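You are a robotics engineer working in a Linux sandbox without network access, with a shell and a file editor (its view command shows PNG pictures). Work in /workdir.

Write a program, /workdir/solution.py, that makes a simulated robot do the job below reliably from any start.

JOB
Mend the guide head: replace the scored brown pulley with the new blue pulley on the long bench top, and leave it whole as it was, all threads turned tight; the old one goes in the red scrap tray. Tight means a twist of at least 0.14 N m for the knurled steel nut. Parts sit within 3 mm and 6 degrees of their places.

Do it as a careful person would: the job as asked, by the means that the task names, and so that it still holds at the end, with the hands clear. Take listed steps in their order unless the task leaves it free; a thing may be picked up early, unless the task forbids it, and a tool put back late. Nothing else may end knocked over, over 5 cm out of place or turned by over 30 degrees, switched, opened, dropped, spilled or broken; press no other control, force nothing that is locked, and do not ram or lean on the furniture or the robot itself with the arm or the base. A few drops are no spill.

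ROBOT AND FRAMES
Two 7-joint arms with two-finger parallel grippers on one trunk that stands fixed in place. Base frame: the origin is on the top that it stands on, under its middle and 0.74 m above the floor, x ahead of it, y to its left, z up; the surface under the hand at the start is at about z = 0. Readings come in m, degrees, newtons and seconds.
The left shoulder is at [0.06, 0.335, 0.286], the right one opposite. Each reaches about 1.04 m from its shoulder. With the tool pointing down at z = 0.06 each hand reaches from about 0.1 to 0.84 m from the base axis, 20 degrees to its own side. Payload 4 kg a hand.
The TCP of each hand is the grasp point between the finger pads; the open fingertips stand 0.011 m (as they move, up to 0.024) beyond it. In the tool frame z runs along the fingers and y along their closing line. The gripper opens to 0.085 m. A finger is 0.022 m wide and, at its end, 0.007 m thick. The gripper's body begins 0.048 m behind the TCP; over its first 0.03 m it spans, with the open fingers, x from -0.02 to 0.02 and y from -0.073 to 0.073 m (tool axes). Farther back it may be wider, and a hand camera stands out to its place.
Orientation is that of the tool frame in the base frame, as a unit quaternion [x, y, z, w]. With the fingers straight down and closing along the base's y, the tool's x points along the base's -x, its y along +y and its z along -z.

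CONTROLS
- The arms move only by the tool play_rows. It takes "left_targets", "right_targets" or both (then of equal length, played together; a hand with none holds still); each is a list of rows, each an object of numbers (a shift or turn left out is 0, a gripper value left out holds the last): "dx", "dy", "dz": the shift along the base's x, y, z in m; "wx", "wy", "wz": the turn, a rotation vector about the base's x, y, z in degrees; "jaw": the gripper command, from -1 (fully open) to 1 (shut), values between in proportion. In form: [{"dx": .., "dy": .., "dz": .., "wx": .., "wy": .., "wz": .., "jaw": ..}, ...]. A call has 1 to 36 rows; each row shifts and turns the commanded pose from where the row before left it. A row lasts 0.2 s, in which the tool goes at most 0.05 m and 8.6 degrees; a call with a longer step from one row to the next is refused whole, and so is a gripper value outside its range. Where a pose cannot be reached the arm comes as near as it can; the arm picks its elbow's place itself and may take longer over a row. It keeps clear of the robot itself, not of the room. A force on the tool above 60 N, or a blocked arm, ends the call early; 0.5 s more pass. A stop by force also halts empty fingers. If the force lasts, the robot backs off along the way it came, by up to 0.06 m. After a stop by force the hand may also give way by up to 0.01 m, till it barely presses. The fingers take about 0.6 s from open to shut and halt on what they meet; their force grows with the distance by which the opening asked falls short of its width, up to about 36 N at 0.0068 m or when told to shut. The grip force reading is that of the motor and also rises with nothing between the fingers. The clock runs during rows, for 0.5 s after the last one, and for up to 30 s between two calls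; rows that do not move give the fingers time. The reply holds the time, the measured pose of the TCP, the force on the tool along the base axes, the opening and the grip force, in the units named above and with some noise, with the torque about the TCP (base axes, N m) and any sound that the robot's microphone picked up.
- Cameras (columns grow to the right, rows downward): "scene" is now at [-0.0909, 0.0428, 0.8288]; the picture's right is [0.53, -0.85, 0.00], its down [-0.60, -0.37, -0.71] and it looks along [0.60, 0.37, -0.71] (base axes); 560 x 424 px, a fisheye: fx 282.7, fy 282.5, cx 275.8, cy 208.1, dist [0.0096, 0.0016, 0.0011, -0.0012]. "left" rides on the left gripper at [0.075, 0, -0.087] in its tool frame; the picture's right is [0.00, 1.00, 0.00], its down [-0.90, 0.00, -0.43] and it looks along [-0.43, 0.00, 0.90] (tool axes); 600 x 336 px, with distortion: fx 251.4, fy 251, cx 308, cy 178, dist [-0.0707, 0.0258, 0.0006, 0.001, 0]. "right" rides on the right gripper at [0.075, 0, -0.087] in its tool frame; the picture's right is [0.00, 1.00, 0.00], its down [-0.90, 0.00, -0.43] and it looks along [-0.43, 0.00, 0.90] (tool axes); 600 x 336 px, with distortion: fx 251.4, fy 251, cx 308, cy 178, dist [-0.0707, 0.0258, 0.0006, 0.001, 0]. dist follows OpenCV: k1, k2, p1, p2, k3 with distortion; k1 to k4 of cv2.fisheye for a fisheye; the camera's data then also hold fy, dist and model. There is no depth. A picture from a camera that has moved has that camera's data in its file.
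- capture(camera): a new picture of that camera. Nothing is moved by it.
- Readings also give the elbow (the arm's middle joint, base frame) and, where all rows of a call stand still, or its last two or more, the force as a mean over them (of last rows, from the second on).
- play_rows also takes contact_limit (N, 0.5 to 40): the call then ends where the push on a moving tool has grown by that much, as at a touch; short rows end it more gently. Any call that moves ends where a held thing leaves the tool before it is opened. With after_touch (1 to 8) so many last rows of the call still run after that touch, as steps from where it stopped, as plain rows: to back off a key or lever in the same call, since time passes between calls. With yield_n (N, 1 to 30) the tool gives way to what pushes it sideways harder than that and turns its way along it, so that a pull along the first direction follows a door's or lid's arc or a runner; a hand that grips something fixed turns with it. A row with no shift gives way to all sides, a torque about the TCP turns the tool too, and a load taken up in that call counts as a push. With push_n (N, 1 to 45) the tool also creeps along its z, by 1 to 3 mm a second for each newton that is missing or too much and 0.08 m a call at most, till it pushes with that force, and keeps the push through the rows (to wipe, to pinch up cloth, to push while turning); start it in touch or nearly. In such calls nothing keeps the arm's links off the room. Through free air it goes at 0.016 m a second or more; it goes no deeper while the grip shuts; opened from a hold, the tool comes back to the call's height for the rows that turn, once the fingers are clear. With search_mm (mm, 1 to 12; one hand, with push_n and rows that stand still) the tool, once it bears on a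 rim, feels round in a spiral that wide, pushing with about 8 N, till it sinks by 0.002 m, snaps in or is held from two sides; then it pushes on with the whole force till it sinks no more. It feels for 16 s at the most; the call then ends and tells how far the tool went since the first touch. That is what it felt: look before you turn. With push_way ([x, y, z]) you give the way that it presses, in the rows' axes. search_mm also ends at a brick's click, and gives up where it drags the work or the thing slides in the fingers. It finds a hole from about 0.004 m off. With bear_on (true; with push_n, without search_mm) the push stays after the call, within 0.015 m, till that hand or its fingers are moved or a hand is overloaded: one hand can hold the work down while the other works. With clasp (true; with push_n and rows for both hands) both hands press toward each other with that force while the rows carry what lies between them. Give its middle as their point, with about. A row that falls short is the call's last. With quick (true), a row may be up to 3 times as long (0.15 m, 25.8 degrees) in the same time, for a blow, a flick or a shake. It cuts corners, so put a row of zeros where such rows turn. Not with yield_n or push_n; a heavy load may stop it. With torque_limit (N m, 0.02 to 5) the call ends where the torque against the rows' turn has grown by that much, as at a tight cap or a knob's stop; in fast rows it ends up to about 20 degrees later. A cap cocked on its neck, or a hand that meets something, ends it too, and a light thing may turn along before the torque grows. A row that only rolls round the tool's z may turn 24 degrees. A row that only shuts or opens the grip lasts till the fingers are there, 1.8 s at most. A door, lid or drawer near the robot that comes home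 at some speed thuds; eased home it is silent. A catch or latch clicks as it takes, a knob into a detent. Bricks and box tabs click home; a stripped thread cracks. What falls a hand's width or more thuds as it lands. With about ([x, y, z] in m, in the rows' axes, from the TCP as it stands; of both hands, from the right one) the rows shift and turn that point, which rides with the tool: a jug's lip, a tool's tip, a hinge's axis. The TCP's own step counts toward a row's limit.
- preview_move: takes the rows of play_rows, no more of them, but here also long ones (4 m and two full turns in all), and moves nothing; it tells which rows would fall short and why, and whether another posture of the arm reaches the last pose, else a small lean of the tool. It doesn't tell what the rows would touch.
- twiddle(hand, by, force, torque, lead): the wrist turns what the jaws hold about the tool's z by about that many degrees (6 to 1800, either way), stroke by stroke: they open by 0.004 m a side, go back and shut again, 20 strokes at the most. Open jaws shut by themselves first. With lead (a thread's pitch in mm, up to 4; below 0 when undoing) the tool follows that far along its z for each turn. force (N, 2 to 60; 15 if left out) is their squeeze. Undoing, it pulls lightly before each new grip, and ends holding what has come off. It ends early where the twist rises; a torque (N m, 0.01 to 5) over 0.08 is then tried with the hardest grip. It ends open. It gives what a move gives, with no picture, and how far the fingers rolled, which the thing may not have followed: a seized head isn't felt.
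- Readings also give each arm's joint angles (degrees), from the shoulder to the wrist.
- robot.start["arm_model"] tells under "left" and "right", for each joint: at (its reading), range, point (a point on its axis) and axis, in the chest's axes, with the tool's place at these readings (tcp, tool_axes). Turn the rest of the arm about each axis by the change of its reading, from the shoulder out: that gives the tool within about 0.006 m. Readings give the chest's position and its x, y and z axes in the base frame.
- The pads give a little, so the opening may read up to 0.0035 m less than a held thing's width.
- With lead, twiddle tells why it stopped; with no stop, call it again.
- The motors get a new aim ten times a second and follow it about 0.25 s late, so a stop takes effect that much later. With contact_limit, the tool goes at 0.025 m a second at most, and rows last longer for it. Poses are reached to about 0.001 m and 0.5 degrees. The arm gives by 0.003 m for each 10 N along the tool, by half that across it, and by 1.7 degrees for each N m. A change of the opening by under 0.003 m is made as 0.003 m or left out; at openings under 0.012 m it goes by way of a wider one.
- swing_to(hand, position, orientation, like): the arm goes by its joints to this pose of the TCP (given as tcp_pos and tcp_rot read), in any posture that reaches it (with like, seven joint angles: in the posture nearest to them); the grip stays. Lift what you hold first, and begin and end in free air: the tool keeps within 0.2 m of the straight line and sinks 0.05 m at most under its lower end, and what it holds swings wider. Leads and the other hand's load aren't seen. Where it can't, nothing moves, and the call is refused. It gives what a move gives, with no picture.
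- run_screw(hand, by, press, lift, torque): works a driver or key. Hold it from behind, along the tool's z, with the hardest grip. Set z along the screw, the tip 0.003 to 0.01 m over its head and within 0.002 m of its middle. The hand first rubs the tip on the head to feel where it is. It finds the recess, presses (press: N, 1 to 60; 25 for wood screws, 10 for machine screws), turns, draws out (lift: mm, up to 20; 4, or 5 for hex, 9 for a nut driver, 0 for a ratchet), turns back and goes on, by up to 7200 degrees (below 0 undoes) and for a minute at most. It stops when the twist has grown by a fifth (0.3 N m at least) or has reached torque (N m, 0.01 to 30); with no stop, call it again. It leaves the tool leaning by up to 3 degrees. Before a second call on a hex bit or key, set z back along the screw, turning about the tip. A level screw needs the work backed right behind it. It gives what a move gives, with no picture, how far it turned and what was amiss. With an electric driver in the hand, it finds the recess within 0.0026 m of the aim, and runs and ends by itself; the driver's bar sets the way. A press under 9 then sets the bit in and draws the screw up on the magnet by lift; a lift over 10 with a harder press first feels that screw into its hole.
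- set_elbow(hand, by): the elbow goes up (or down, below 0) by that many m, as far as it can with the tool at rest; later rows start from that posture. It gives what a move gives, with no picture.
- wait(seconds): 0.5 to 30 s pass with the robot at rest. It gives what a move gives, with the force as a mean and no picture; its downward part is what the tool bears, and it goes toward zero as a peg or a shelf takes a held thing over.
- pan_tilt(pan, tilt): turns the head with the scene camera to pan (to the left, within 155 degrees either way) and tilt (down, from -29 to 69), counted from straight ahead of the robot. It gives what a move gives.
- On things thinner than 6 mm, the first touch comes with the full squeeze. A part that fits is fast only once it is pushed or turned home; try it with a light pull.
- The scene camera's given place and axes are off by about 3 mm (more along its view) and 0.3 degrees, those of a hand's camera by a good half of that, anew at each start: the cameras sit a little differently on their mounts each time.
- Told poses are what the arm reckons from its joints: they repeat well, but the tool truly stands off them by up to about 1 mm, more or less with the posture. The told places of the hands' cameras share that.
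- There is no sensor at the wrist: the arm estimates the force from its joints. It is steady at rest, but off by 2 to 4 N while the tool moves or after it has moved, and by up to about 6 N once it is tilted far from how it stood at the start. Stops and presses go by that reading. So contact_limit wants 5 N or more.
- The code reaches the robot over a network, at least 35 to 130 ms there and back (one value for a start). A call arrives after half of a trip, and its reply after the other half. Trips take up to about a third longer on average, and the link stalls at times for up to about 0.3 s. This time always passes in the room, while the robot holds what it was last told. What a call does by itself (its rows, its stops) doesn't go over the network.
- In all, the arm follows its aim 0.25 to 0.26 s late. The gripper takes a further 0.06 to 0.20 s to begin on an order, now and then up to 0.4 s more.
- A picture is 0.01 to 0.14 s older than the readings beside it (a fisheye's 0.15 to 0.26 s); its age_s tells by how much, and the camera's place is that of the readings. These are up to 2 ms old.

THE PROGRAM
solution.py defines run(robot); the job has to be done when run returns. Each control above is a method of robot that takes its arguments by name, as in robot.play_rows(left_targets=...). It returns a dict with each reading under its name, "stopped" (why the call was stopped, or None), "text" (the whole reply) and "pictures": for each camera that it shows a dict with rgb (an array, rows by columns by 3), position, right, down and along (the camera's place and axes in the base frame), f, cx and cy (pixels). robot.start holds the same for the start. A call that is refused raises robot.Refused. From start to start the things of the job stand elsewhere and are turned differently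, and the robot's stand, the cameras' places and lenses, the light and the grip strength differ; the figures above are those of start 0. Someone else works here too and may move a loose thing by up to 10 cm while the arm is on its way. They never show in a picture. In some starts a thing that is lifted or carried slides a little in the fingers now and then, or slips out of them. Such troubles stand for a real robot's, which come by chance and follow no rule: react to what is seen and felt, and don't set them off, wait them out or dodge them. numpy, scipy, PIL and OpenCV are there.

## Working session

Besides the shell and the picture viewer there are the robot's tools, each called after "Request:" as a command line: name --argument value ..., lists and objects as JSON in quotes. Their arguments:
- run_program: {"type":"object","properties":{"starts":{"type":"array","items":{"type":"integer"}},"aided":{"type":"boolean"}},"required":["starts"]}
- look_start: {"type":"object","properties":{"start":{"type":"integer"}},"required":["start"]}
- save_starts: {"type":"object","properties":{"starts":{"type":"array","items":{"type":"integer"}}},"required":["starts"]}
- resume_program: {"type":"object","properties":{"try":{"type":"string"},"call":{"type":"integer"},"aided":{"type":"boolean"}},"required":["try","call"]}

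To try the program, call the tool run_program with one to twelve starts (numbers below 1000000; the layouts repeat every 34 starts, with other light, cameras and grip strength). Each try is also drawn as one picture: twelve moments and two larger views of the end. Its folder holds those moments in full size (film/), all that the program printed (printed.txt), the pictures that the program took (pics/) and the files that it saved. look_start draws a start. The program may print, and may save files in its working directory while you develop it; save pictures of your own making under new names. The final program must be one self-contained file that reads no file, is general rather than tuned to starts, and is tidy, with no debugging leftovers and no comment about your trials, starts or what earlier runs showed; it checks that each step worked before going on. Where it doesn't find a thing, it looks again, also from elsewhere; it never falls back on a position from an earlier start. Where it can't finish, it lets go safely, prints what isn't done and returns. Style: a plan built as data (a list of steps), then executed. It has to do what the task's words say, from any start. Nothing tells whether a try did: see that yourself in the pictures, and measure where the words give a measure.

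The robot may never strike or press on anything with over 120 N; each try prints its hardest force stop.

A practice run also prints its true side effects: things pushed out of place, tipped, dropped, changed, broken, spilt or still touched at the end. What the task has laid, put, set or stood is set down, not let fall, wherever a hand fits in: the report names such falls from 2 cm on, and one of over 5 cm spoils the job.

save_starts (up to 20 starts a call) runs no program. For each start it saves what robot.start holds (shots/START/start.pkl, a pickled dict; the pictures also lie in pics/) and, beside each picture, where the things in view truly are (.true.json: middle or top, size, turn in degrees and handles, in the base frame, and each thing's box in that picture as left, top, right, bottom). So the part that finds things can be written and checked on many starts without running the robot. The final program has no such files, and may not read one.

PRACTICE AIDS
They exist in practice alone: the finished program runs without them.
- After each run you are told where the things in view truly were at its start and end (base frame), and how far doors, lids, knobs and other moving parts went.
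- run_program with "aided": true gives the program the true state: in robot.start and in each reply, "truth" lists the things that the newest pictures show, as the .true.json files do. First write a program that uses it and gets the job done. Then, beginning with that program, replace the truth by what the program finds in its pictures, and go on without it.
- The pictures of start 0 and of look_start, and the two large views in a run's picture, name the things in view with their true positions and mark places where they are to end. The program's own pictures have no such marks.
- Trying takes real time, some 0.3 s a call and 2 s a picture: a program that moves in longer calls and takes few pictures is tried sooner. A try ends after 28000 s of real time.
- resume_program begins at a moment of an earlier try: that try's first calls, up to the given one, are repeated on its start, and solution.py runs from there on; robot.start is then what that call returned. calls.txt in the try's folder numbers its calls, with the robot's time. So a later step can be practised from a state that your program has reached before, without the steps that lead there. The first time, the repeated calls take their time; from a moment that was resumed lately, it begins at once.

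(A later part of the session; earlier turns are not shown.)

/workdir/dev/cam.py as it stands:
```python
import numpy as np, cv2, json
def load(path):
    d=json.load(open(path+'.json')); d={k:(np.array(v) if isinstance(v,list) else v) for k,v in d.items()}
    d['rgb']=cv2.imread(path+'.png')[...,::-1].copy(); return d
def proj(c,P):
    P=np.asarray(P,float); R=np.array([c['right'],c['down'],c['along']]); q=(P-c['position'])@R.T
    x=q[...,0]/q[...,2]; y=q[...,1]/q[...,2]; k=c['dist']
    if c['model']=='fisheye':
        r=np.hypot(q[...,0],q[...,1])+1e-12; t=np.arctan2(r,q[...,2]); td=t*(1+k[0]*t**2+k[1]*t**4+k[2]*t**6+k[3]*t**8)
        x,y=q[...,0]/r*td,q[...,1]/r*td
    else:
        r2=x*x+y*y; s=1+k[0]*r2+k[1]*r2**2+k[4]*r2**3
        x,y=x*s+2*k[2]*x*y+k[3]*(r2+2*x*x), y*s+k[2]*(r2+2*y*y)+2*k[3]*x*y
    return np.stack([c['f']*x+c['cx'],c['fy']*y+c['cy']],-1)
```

```bash
cd /workdir; ls runs runs/012*; cut -c1-200 runs/014*/printed.txt
```

```text
runs:
003_start0
004_start0
005_start0
006_start0
007_start0
008_start0
009_start0
010_start0
011_start0
012_start10
012_start12
012_start15
012_start18
012_start21
012_start27
012_start33
012_start4
012_start5
012_start7
012_start8
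012_start9

runs/012_start10:
calls.txt
film
film.png
log.pkl
pics
printed.txt
solution.py

runs/012_start12:
calls.txt
film
film.png
log.pkl
pics
printed.txt
solution.py

runs/012_start15:
calls.txt
film
film.png
log.pkl
pics
printed.txt
solution.py

runs/012_start18:
calls.txt
film
film.png
log.pkl
pics
printed.txt
solution.py

runs/012_start21:
calls.txt
film
film.png
log.pkl
pics
printed.txt
solution.py

runs/012_start27:
calls.txt
film
film.png
log.pkl
pics
printed.txt
solution.py

runs/012_start33:
calls.txt
film
film.png
log.pkl
pics
printed.txt
solution.py

runs/012_start4:
calls.txt
film
film.png
log.pkl
pics
printed.txt
solution.py

runs/012_start5:
calls.txt
film
film.png
log.pkl
pics
printed.txt
solution.py

runs/012_start7:
calls.txt
film
film.png
log.pkl
pics
printed.txt
solution.py

runs/012_start8:
calls.txt
film
film.png
log.pkl
pics
printed.txt
solution.py

runs/012_start9:
calls.txt
film
film.png
log.pkl
pics
printed.txt
solution.pycut: 'runs/014*/printed.txt': No such file or directory
```

```bash
cd /workdir; cat >> dev/cam.py <<'E'
import pickle
U=np.array([1,1,0])/2**.5; V=np.array([-1,1,0])/2**.5; Z=np.array([0,0,1.])
def survey(s,run='012'):
    return {t:(list(r['pictures'].values())[0],r) for t,r in pickle.load(open(f'/workdir/runs/{run}_start{s}/log.pkl','rb'))}
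SV=[27, 9, 10, 5, 4, 21, 12, 7, 15, 8, 18, 33]
def ortho(c,u0,u1,v0,v1,s,z=0):
    uu,vv=np.meshgrid(np.arange(u0,u1,s),np.arange(v1,v0,-s))
    P=uu[...,None]*U+vv[...,None]*V+z*Z
    uv=proj(c,P).astype('f4'); return cv2.remap(c['rgb'][...,::-1].copy(),uv[...,0],uv[...,1],cv2.INTER_LINEAR)
E
python3 - <<'E'
import sys; sys.path.insert(0,'dev')
from cam import *
rows=[]
for s in [27,9,5,4,21,15]:
    d=survey(s)
    rows.append(np.hstack([ortho(d[t][0],0.0,1.0,-0.3,0.35,0.0022) for t in ['scene','ov1','ov2','near']]))
cv2.imwrite('dev/g.png',np.vstack(rows))
E
```

```text
(no output)
```

View /workdir/dev/g.png

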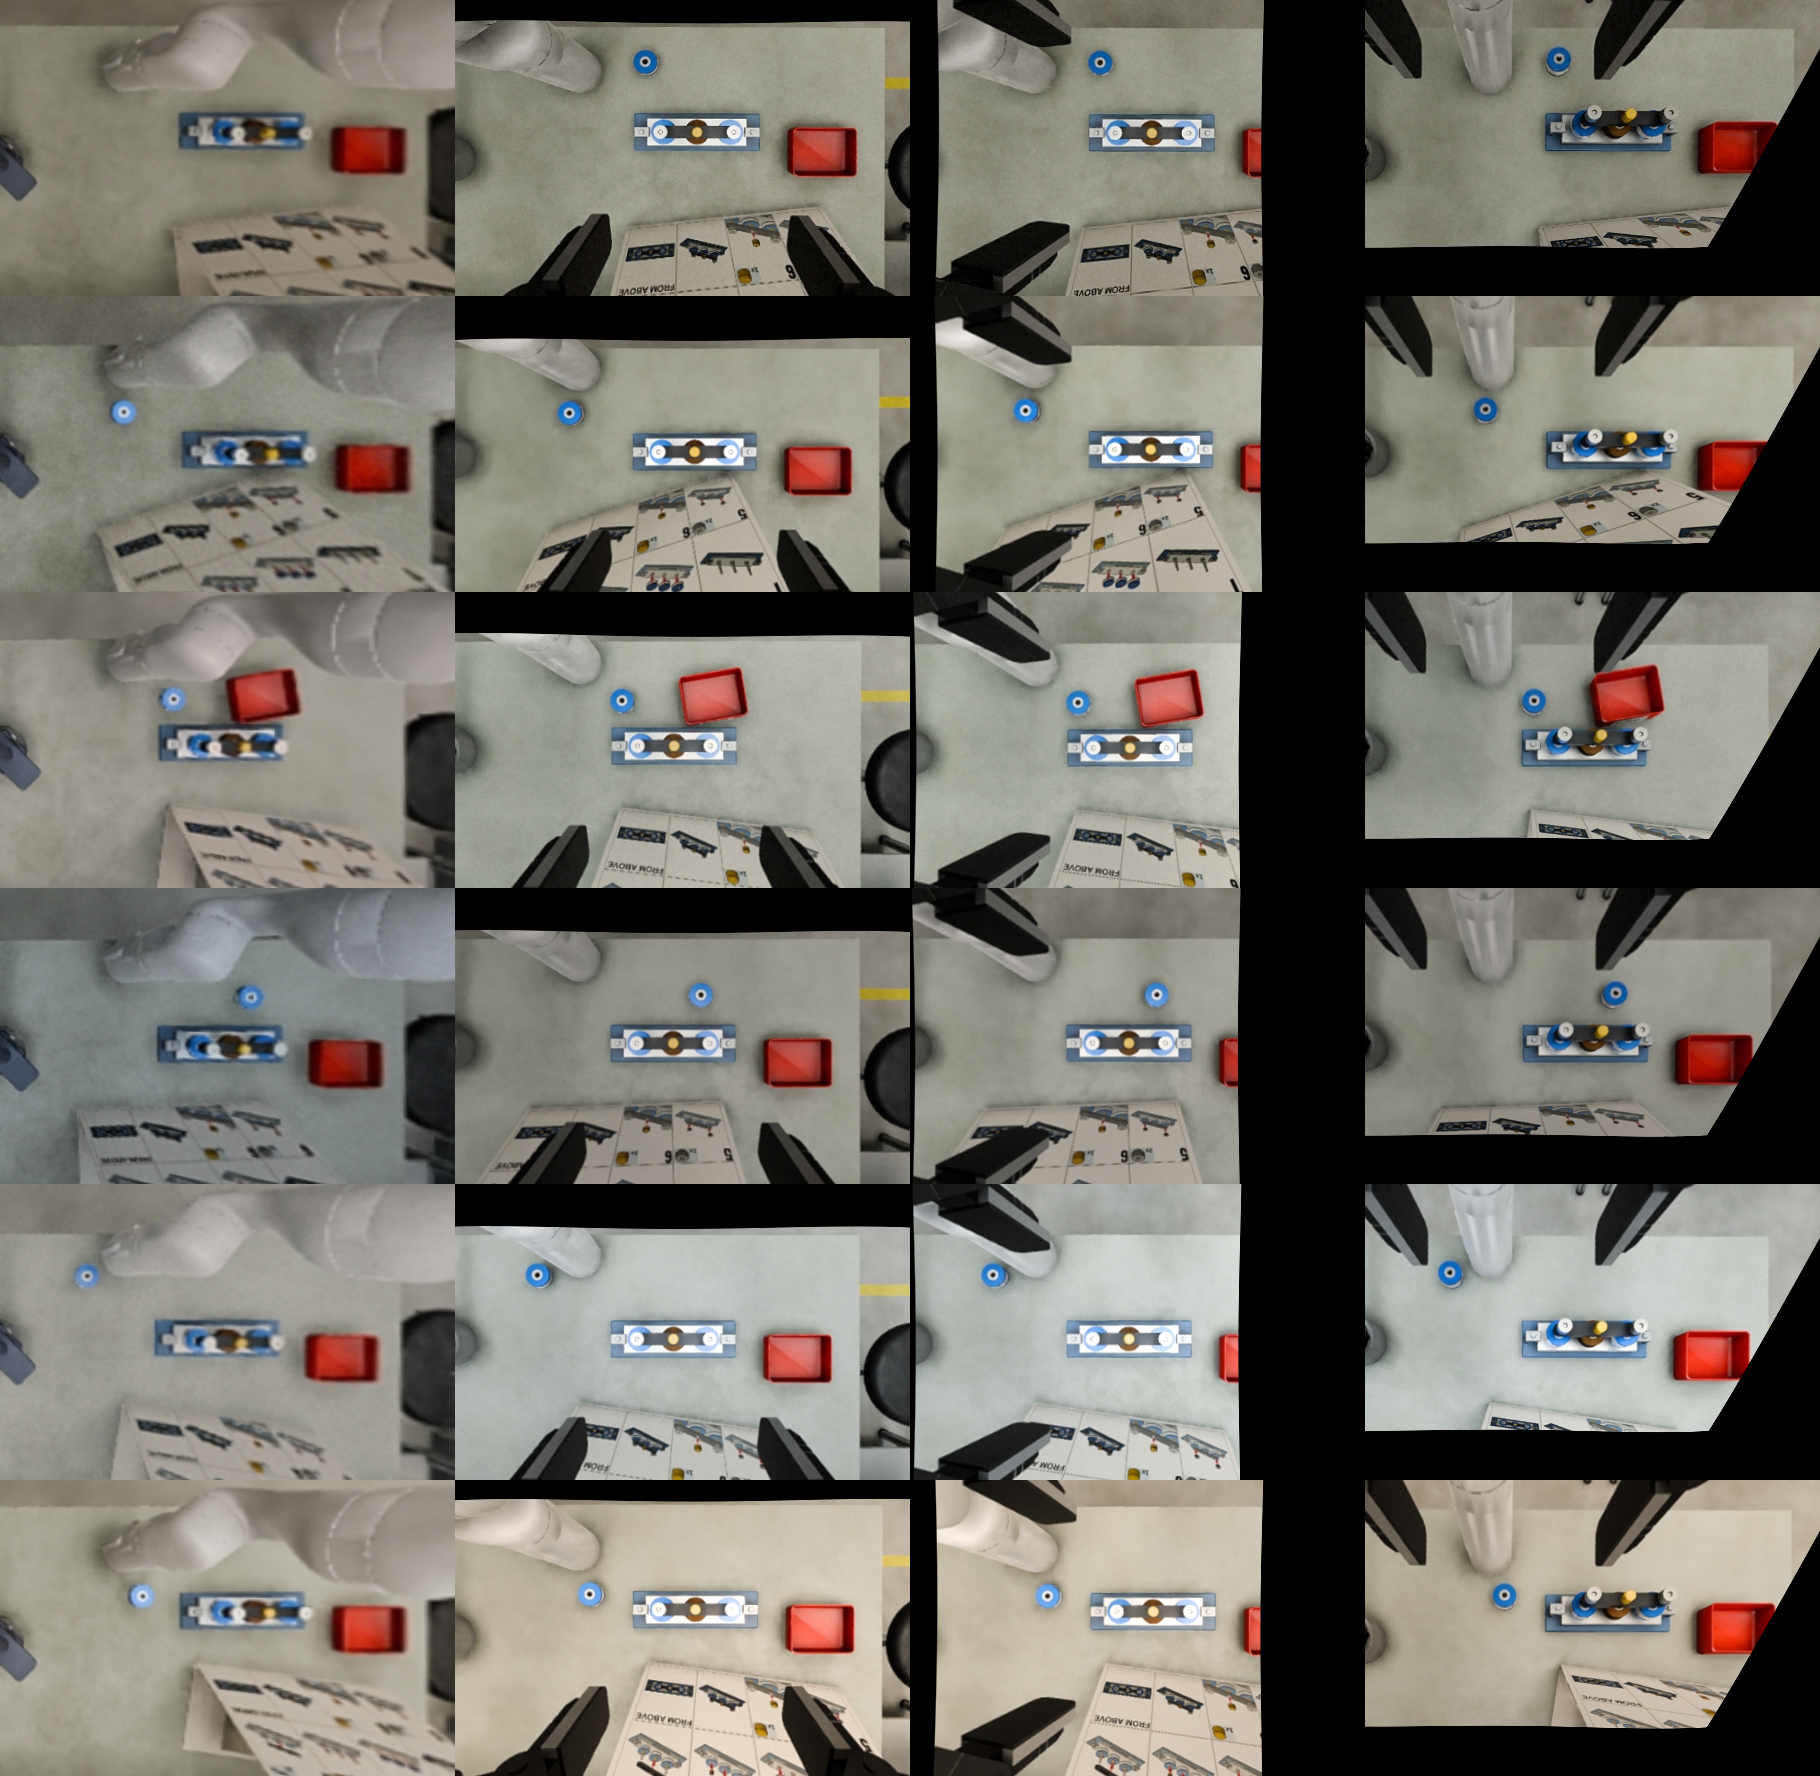

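```bash
cd /workdir; python3 - <<'E'
import sys; sys.path.insert(0,'dev')
from cam import *
rows=[]
for s in [4,21,15,10]:
    d=survey(s)
    rows.append(np.hstack([cv2.resize(d[t][0]['rgb'][20:290,a:b,::-1],None,fx=1.5,fy=1.5,interpolation=cv2.INTER_CUBIC) for t,a,b in [('c1',230,390),('c2',140,470),('c3',180,440),('c4',150,470),('c5',200,420)]]))
cv2.imwrite('dev/g.png',np.vstack(rows))
E
```

```text
(no output)
```

View /workdir/dev/g.png

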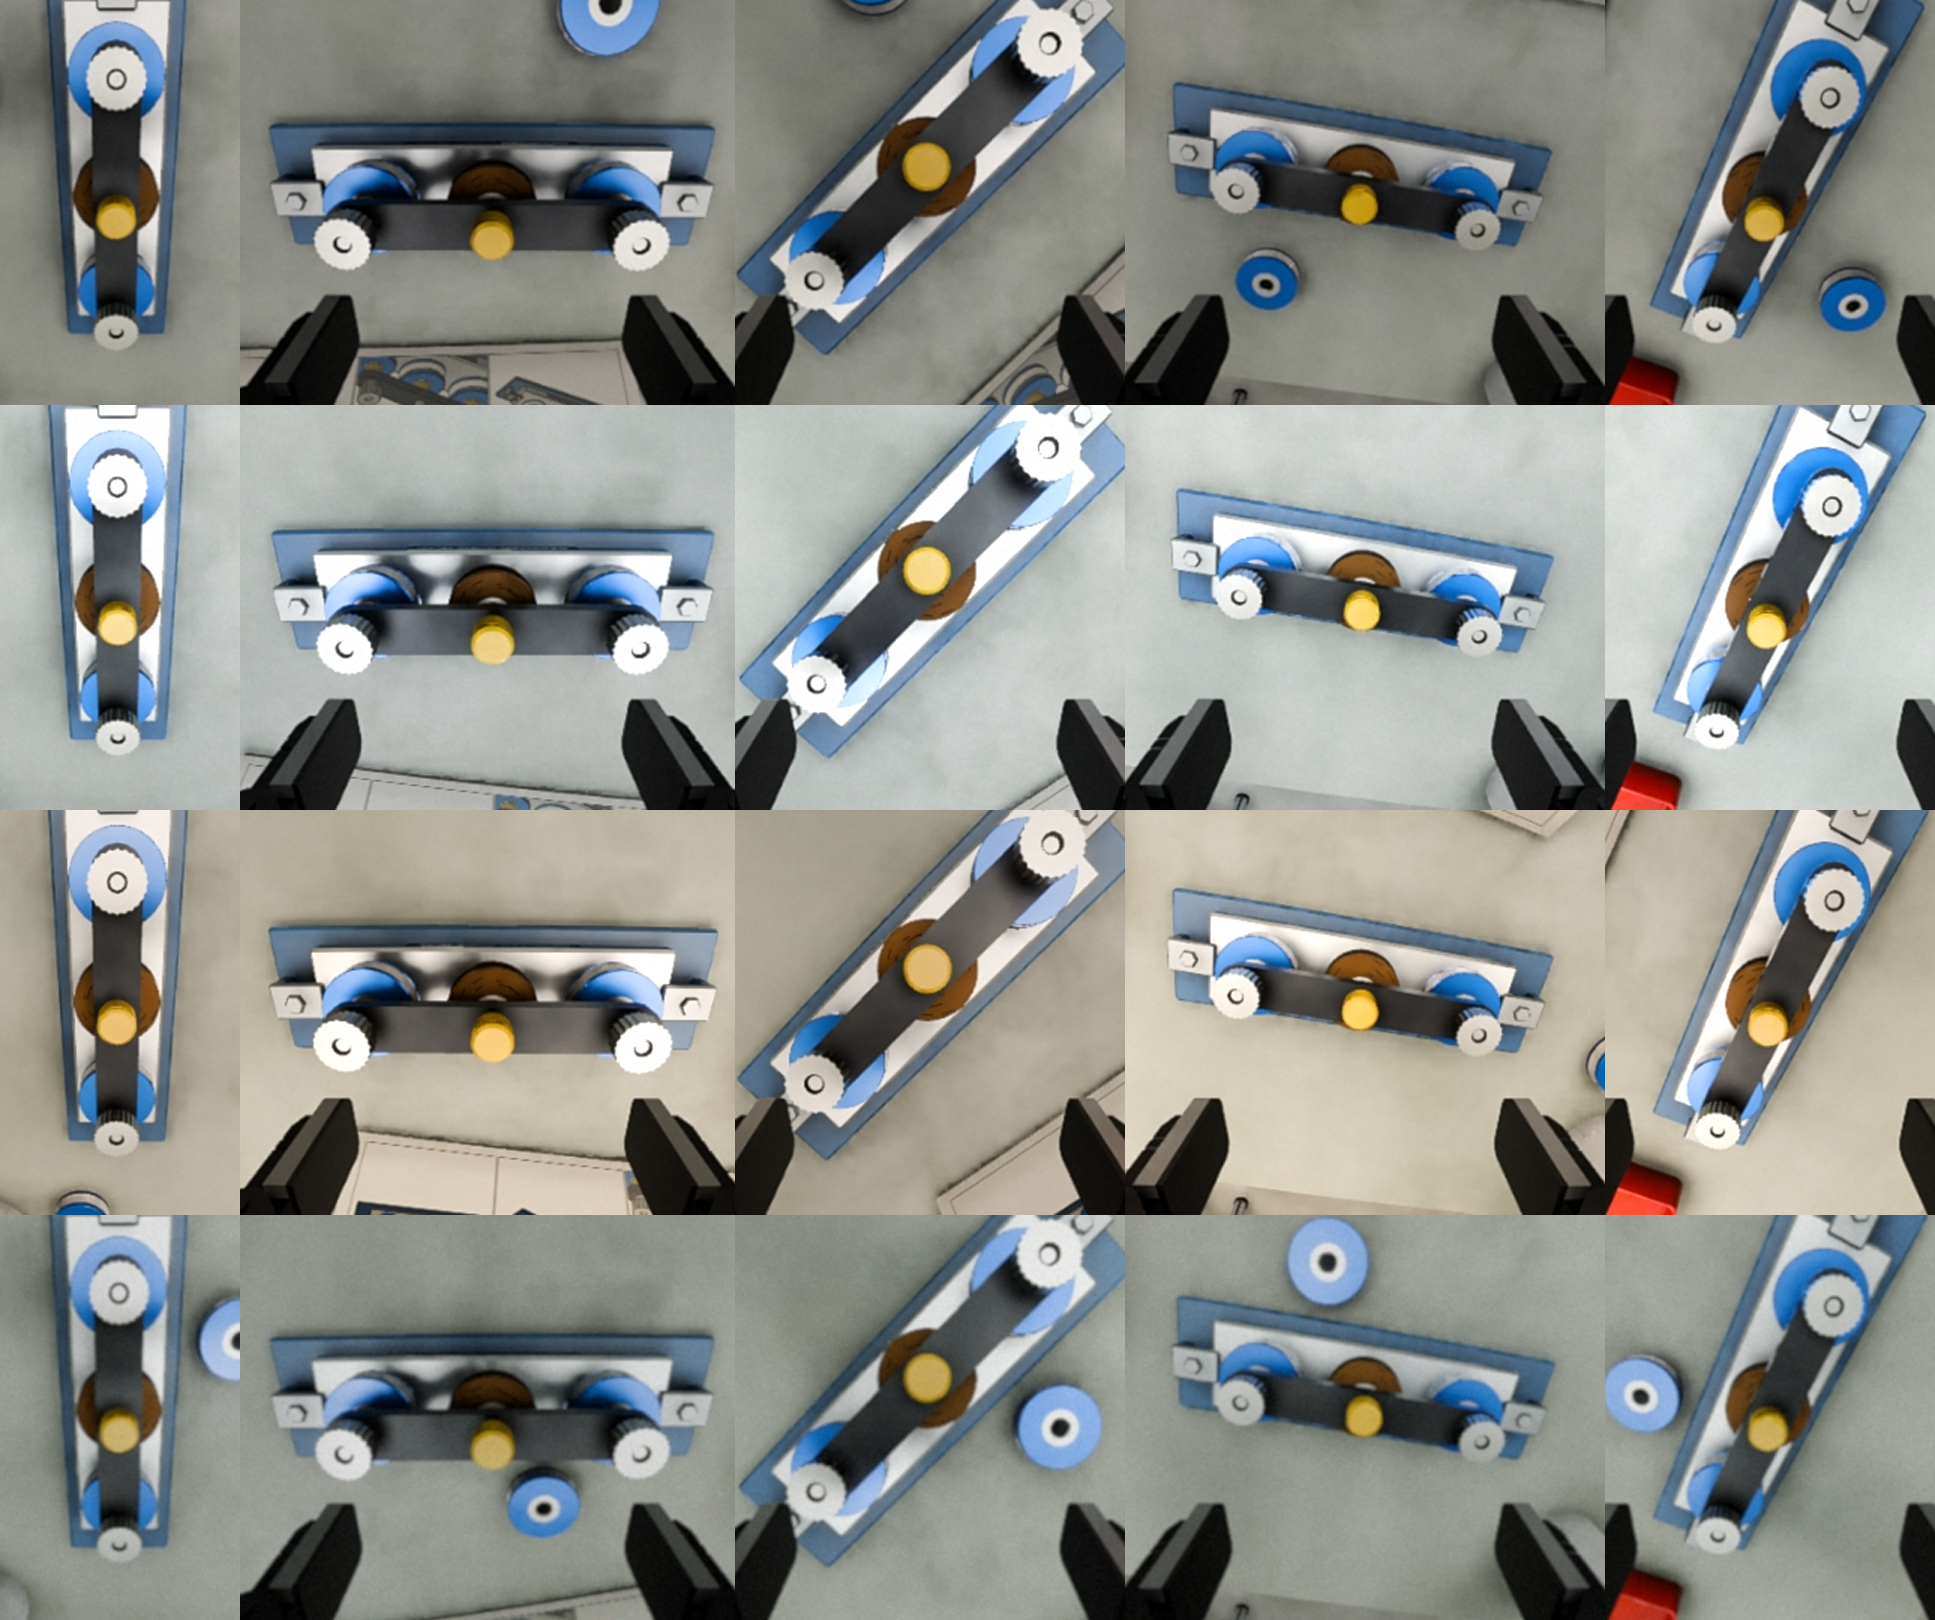

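```bash
cd /workdir; ls runs/009_start0/pics/*.png runs/010_start0/pics/*.png | xargs -n1 basename | tr '\n' ' '; python3 - <<'E'
import cv2,glob,numpy as np
fs=sorted(glob.glob('runs/009_start0/pics/*_left.png'))[2:]+sorted(glob.glob('runs/010_start0/pics/*_left.png'))[1:15]
ims=[]
for f in fs:
    im=cv2.resize(cv2.imread(f)[90:280,210:410],None,fx=1.6,fy=1.6,interpolation=cv2.INTER_CUBIC); cv2.putText(im,f[5:8]+'/'+f.split('/')[-1][:3],(3,14),0,0.5,(0,255,255)); ims.append(im)
while len(ims)%6: ims.append(ims[0]*0)
cv2.imwrite('dev/g.png',np.vstack([np.hstack(ims[i:i+6]) for i in range(0,len(ims),6)]))
E
```

```text
121_left.png 148_left.png 156_left.png 158_left.png 160_left.png 163_left.png 165_left.png 192_left.png 200_left.png 202_left.png 204_left.png 206_left.png 208_left.png 235_left.png 236_left.png 243_left.png 247_left.png 254_left.png 258_left.png 261_left.png 268_left.png 273_left.png 276_left.png 283_left.png 287_left.png 290_left.png 297_left.png 299_left.png 302_left.png 305_left.png 334_left.png 337_left.png 
```

View /workdir/dev/g.png

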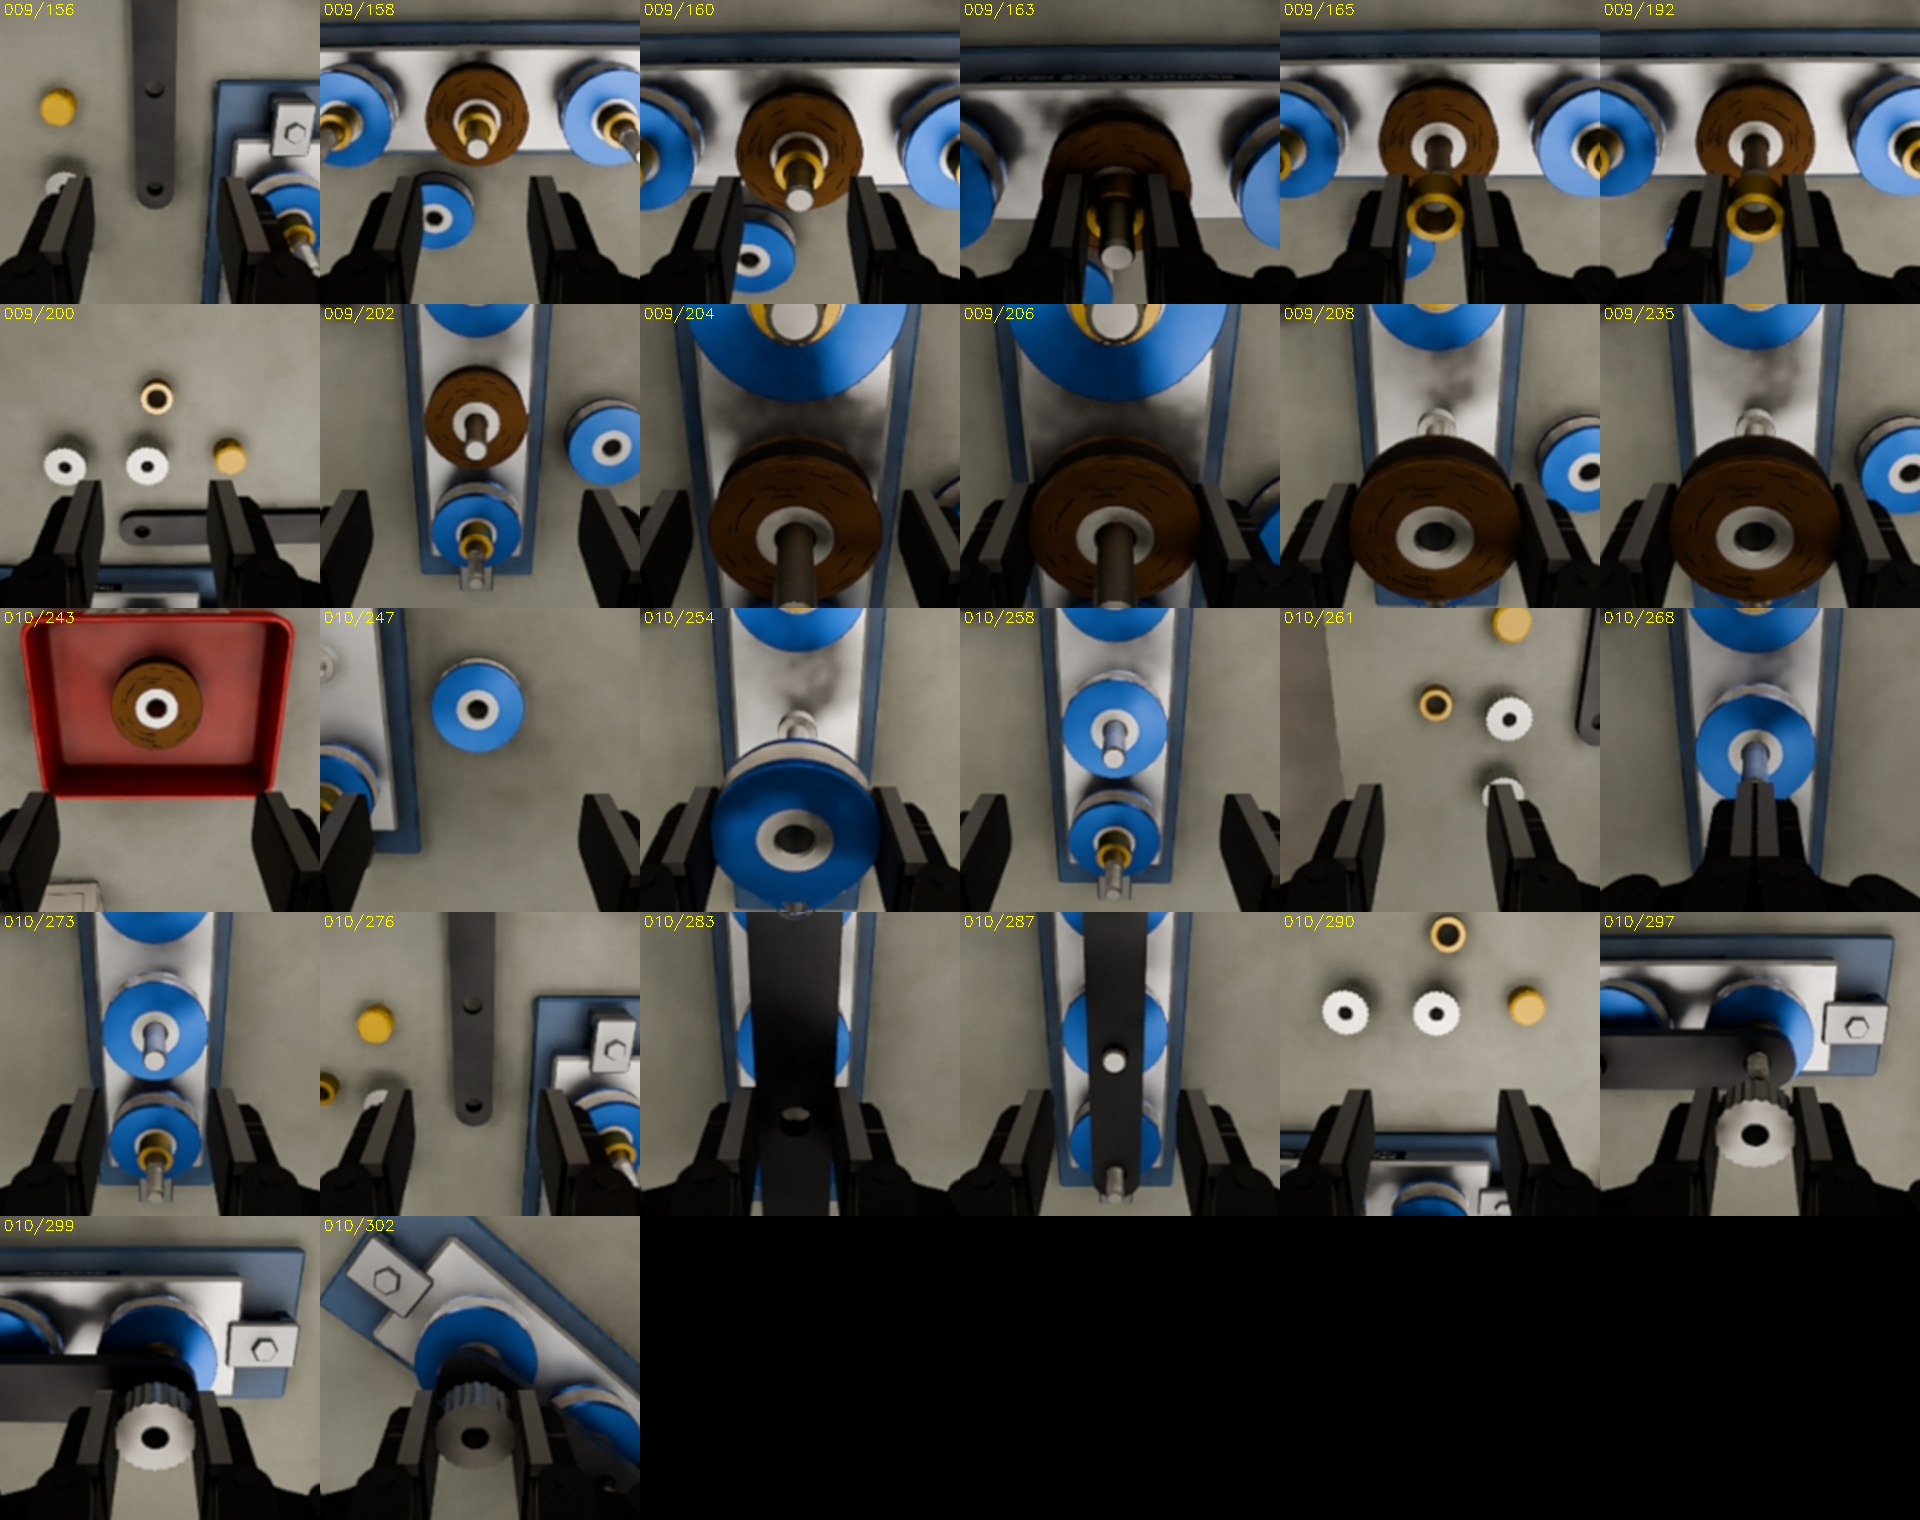

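```bash
cd /workdir; ls; ls dev runs; cat dev/lib0.py; cat dev/cam.py; cat dev/summ.py; cat dev/grid.py
```

```text
dev
pics
runs
shots
solution.py
start0
dev:
cam.py
g.png
g2.png
grid.py
lib0.py
m1.png
m2.png
m3.png
mont.py
summ.py

runs:
003_start0
004_start0
005_start0
006_start0
007_start0
008_start0
009_start0
010_start0
011_start0
012_start10
012_start12
012_start15
012_start18
012_start21
012_start27
012_start33
012_start4
012_start5
012_start7
012_start8
012_start9
import numpy as np, cv2
np.set_printoptions(suppress=True)
from scipy.spatial.transform import Rotation as Rot
class Arm:
    def __init__(s, robot, hand):
        s.r=robot; s.h=hand; s.upd(robot.start); s.sync()
    def sync(s): s.cp=s.p.copy(); s.cR=s.R
    def upd(s,rep):
        s.last=rep; s.p=np.array(rep[s.h+'_tcp_pos']); s.R=Rot.from_quat(rep[s.h+'_tcp_rot']); return rep
    def say(s,tag):
        r=s.last;h=s.h
        e=(s.R*Rot.from_quat([0,1,0,0]).inv()).as_euler('zyx',degrees=True)
        known=('t:','left_','right_','chest','head pan','right joints','left joints')
        extra=[(l[:14] if "changed by as much" in l else l[:200]) for l in r['text'].split('\n') if not l.startswith(known)]
        print(tag,'t',r['t'],'p',r[h+'_tcp_pos'],'err',((s.p-s.cp)*1e3).round(1),'e',e.round(1),'F',r[h+'_force'],'T',r[h+'_torque'],'w',r[h+'_width'],r[h+'_gripper_force'],'j7',r[h+'_joint angles'][6],extra)
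    def rows(s,rows,**k):
        acc={};out=[]
        for r in rows:
            o={}
            for a,v in r.items():
                if a=='jaw': o[a]=float(v); continue
                t=acc.get(a,0)+v; q=round(t,4 if a[0]=='d' else 1); acc[a]=t-q; o[a]=float(q)
            out.append(o)
        rows=out
        rep=s.upd(s.r.play_rows(**{s.h+'_targets':rows},**k))
        for r in rows:
            s.cp=s.cp+[r.get(a,0) for a in('dx','dy','dz')]
            s.cR=Rot.from_rotvec([r.get(a,0) for a in('wx','wy','wz')],degrees=True)*s.cR
        if rep['stopped'] or 'push_n' in k or 'yield_n' in k: s.sync()
        return rep
    def go(s,p=None,R=None,jaw=None,step=0.04,**k):
        p=s.cp if p is None else np.array(p,float); R=s.cR if R is None else R
        d=p-s.cp; w=np.degrees((R*s.cR.inv()).as_rotvec())
        n=int(max(1,np.ceil(np.linalg.norm(d)/step),np.ceil(np.linalg.norm(w)/8)))
        row=dict(dx=d[0]/n,dy=d[1]/n,dz=d[2]/n,wx=w[0]/n,wy=w[1]/n,wz=w[2]/n)
        if jaw is not None: row['jaw']=jaw
        while n>0:
            m=min(n,36); rep=s.rows([row]*m,**k); n-=m
            if rep['stopped']: break
        return rep
    def jaw(s,j): return s.rows([dict(jaw=j)])
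    def tw(s,**k):
        s.upd(s.r.twiddle(hand=s.h,**k)); s.sync(); s.say('tw'); return s.last
    def cap(s,cam=None):
        r=s.r.capture(camera=cam or s.h)
        return r
def J(w): return 1-2*w/0.085
def down(yaw,lean=0):
    return Rot.from_euler('z',yaw,degrees=True)*Rot.from_quat([0,1,0,0])*Rot.from_euler('y',lean,degrees=True)
CAM=np.array([0.075,0,-0.087]); ALONG=np.array([-0.428,0,0.904])
def look_pose(target,R,dist):
    return np.array(target)-R.apply(CAM+ALONG*dist)
def tr(r,*names):
    for t in r.get('truth',[]) if not isinstance(r.get('truth'),dict) else r['truth']['things']:
        if any(n in t['name'] for n in names): print('    ',t['name'],t.get('centre'),t['yaw'],t.get('tilt'))
U=np.array([1,1,0])/2**.5; V=np.array([-1,1,0])/2**.5; Z=np.array([0,0,1.])
C=0.48*U+0.01*V
import numpy as np, cv2, json
def load(path):
    d=json.load(open(path+'.json')); d={k:(np.array(v) if isinstance(v,list) else v) for k,v in d.items()}
    d['rgb']=cv2.imread(path+'.png')[...,::-1].copy(); return d
def proj(c,P):
    P=np.asarray(P,float); R=np.array([c['right'],c['down'],c['along']]); q=(P-c['position'])@R.T
    x=q[...,0]/q[...,2]; y=q[...,1]/q[...,2]; k=c['dist']
    if c['model']=='fisheye':
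        r=np.hypot(q[...,0],q[...,1])+1e-12; t=np.arctan2(r,q[...,2]); td=t*(1+k[0]*t**2+k[1]*t**4+k[2]*t**6+k[3]*t**8)
        x,y=q[...,0]/r*td,q[...,1]/r*td
    else:
        r2=x*x+y*y; s=1+k[0]*r2+k[1]*r2**2+k[4]*r2**3
        x,y=x*s+2*k[2]*x*y+k[3]*(r2+2*x*x), y*s+k[2]*(r2+2*y*y)+2*k[3]*x*y
    return np.stack([c['f']*x+c['cx'],c['fy']*y+c['cy']],-1)
import pickle
U=np.array([1,1,0])/2**.5; V=np.array([-1,1,0])/2**.5; Z=np.array([0,0,1.])
def survey(s,run='012'):
    return {t:(list(r['pictures'].values())[0],r) for t,r in pickle.load(open(f'/workdir/runs/{run}_start{s}/log.pkl','rb'))}
SV=[27, 9, 10, 5, 4, 21, 12, 7, 15, 8, 18, 33]
def ortho(c,u0,u1,v0,v1,s,z=0):
    uu,vv=np.meshgrid(np.arange(u0,u1,s),np.arange(v1,v0,-s))
    P=uu[...,None]*U+vv[...,None]*V+z*Z
    uv=proj(c,P).astype('f4'); return cv2.remap(c['rgb'][...,::-1].copy(),uv[...,0],uv[...,1],cv2.INTER_LINEAR)
import json,pickle,glob
import numpy as np
def truth(s):
    T={}
    for c in ['scene','left','right']:
        for t in json.load(open(f'shots/{s}/pics/000_{c}.true.json'))['things']:
            T[(t['name'],tuple(t.get('centre',t.get('top'))))]=t
    return list(T.values())
if __name__=='__main__':
  names=set()
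  for s in range(34):
    d=pickle.load(open(f'shots/{s}/start.pkl','rb'))
    T=truth(s)
    names|={(t['name'],tuple(t['size'])) for t in T}
    g=lambda n:[t for t in T if t['name']==n]
    f=lambda L:' '.join(f"{t['centre'][:2]}/{t['yaw']:.0f}" for t in L)
    print(s,'bar',f(g('black bridge bar')),'old',f(g('scored brown pulley')),'new',f([t for t in g('blue pulley') if t['centre'][2]<0.02]),'tray',f(g('red scrap tray')),'leaf',f(g('leaflet')))
  print(names)
import sys,cv2,numpy as np
# grid.py out scale cols files...
out,sc,cols=sys.argv[1],float(sys.argv[2]),int(sys.argv[3])
ims=[]
for f in sys.argv[4:]:
    im=cv2.resize(cv2.imread(f),None,fx=sc,fy=sc,interpolation=cv2.INTER_CUBIC if sc>1 else cv2.INTER_AREA)
    cv2.putText(im,f.split('/')[-1][:-4],(5,18),0,0.55,(0,255,255),1); ims.append(im)
H=max(i.shape[0] for i in ims);W=max(i.shape[1] for i in ims)
ims=[cv2.copyMakeBorder(i,0,H-i.shape[0],0,W-i.shape[1],0) for i in ims]
while len(ims)%cols: ims.append(ims[0]*0)
cv2.imwrite(out,np.vstack([np.hstack(ims[i:i+cols]) for i in range(0,len(ims),cols)]))
```

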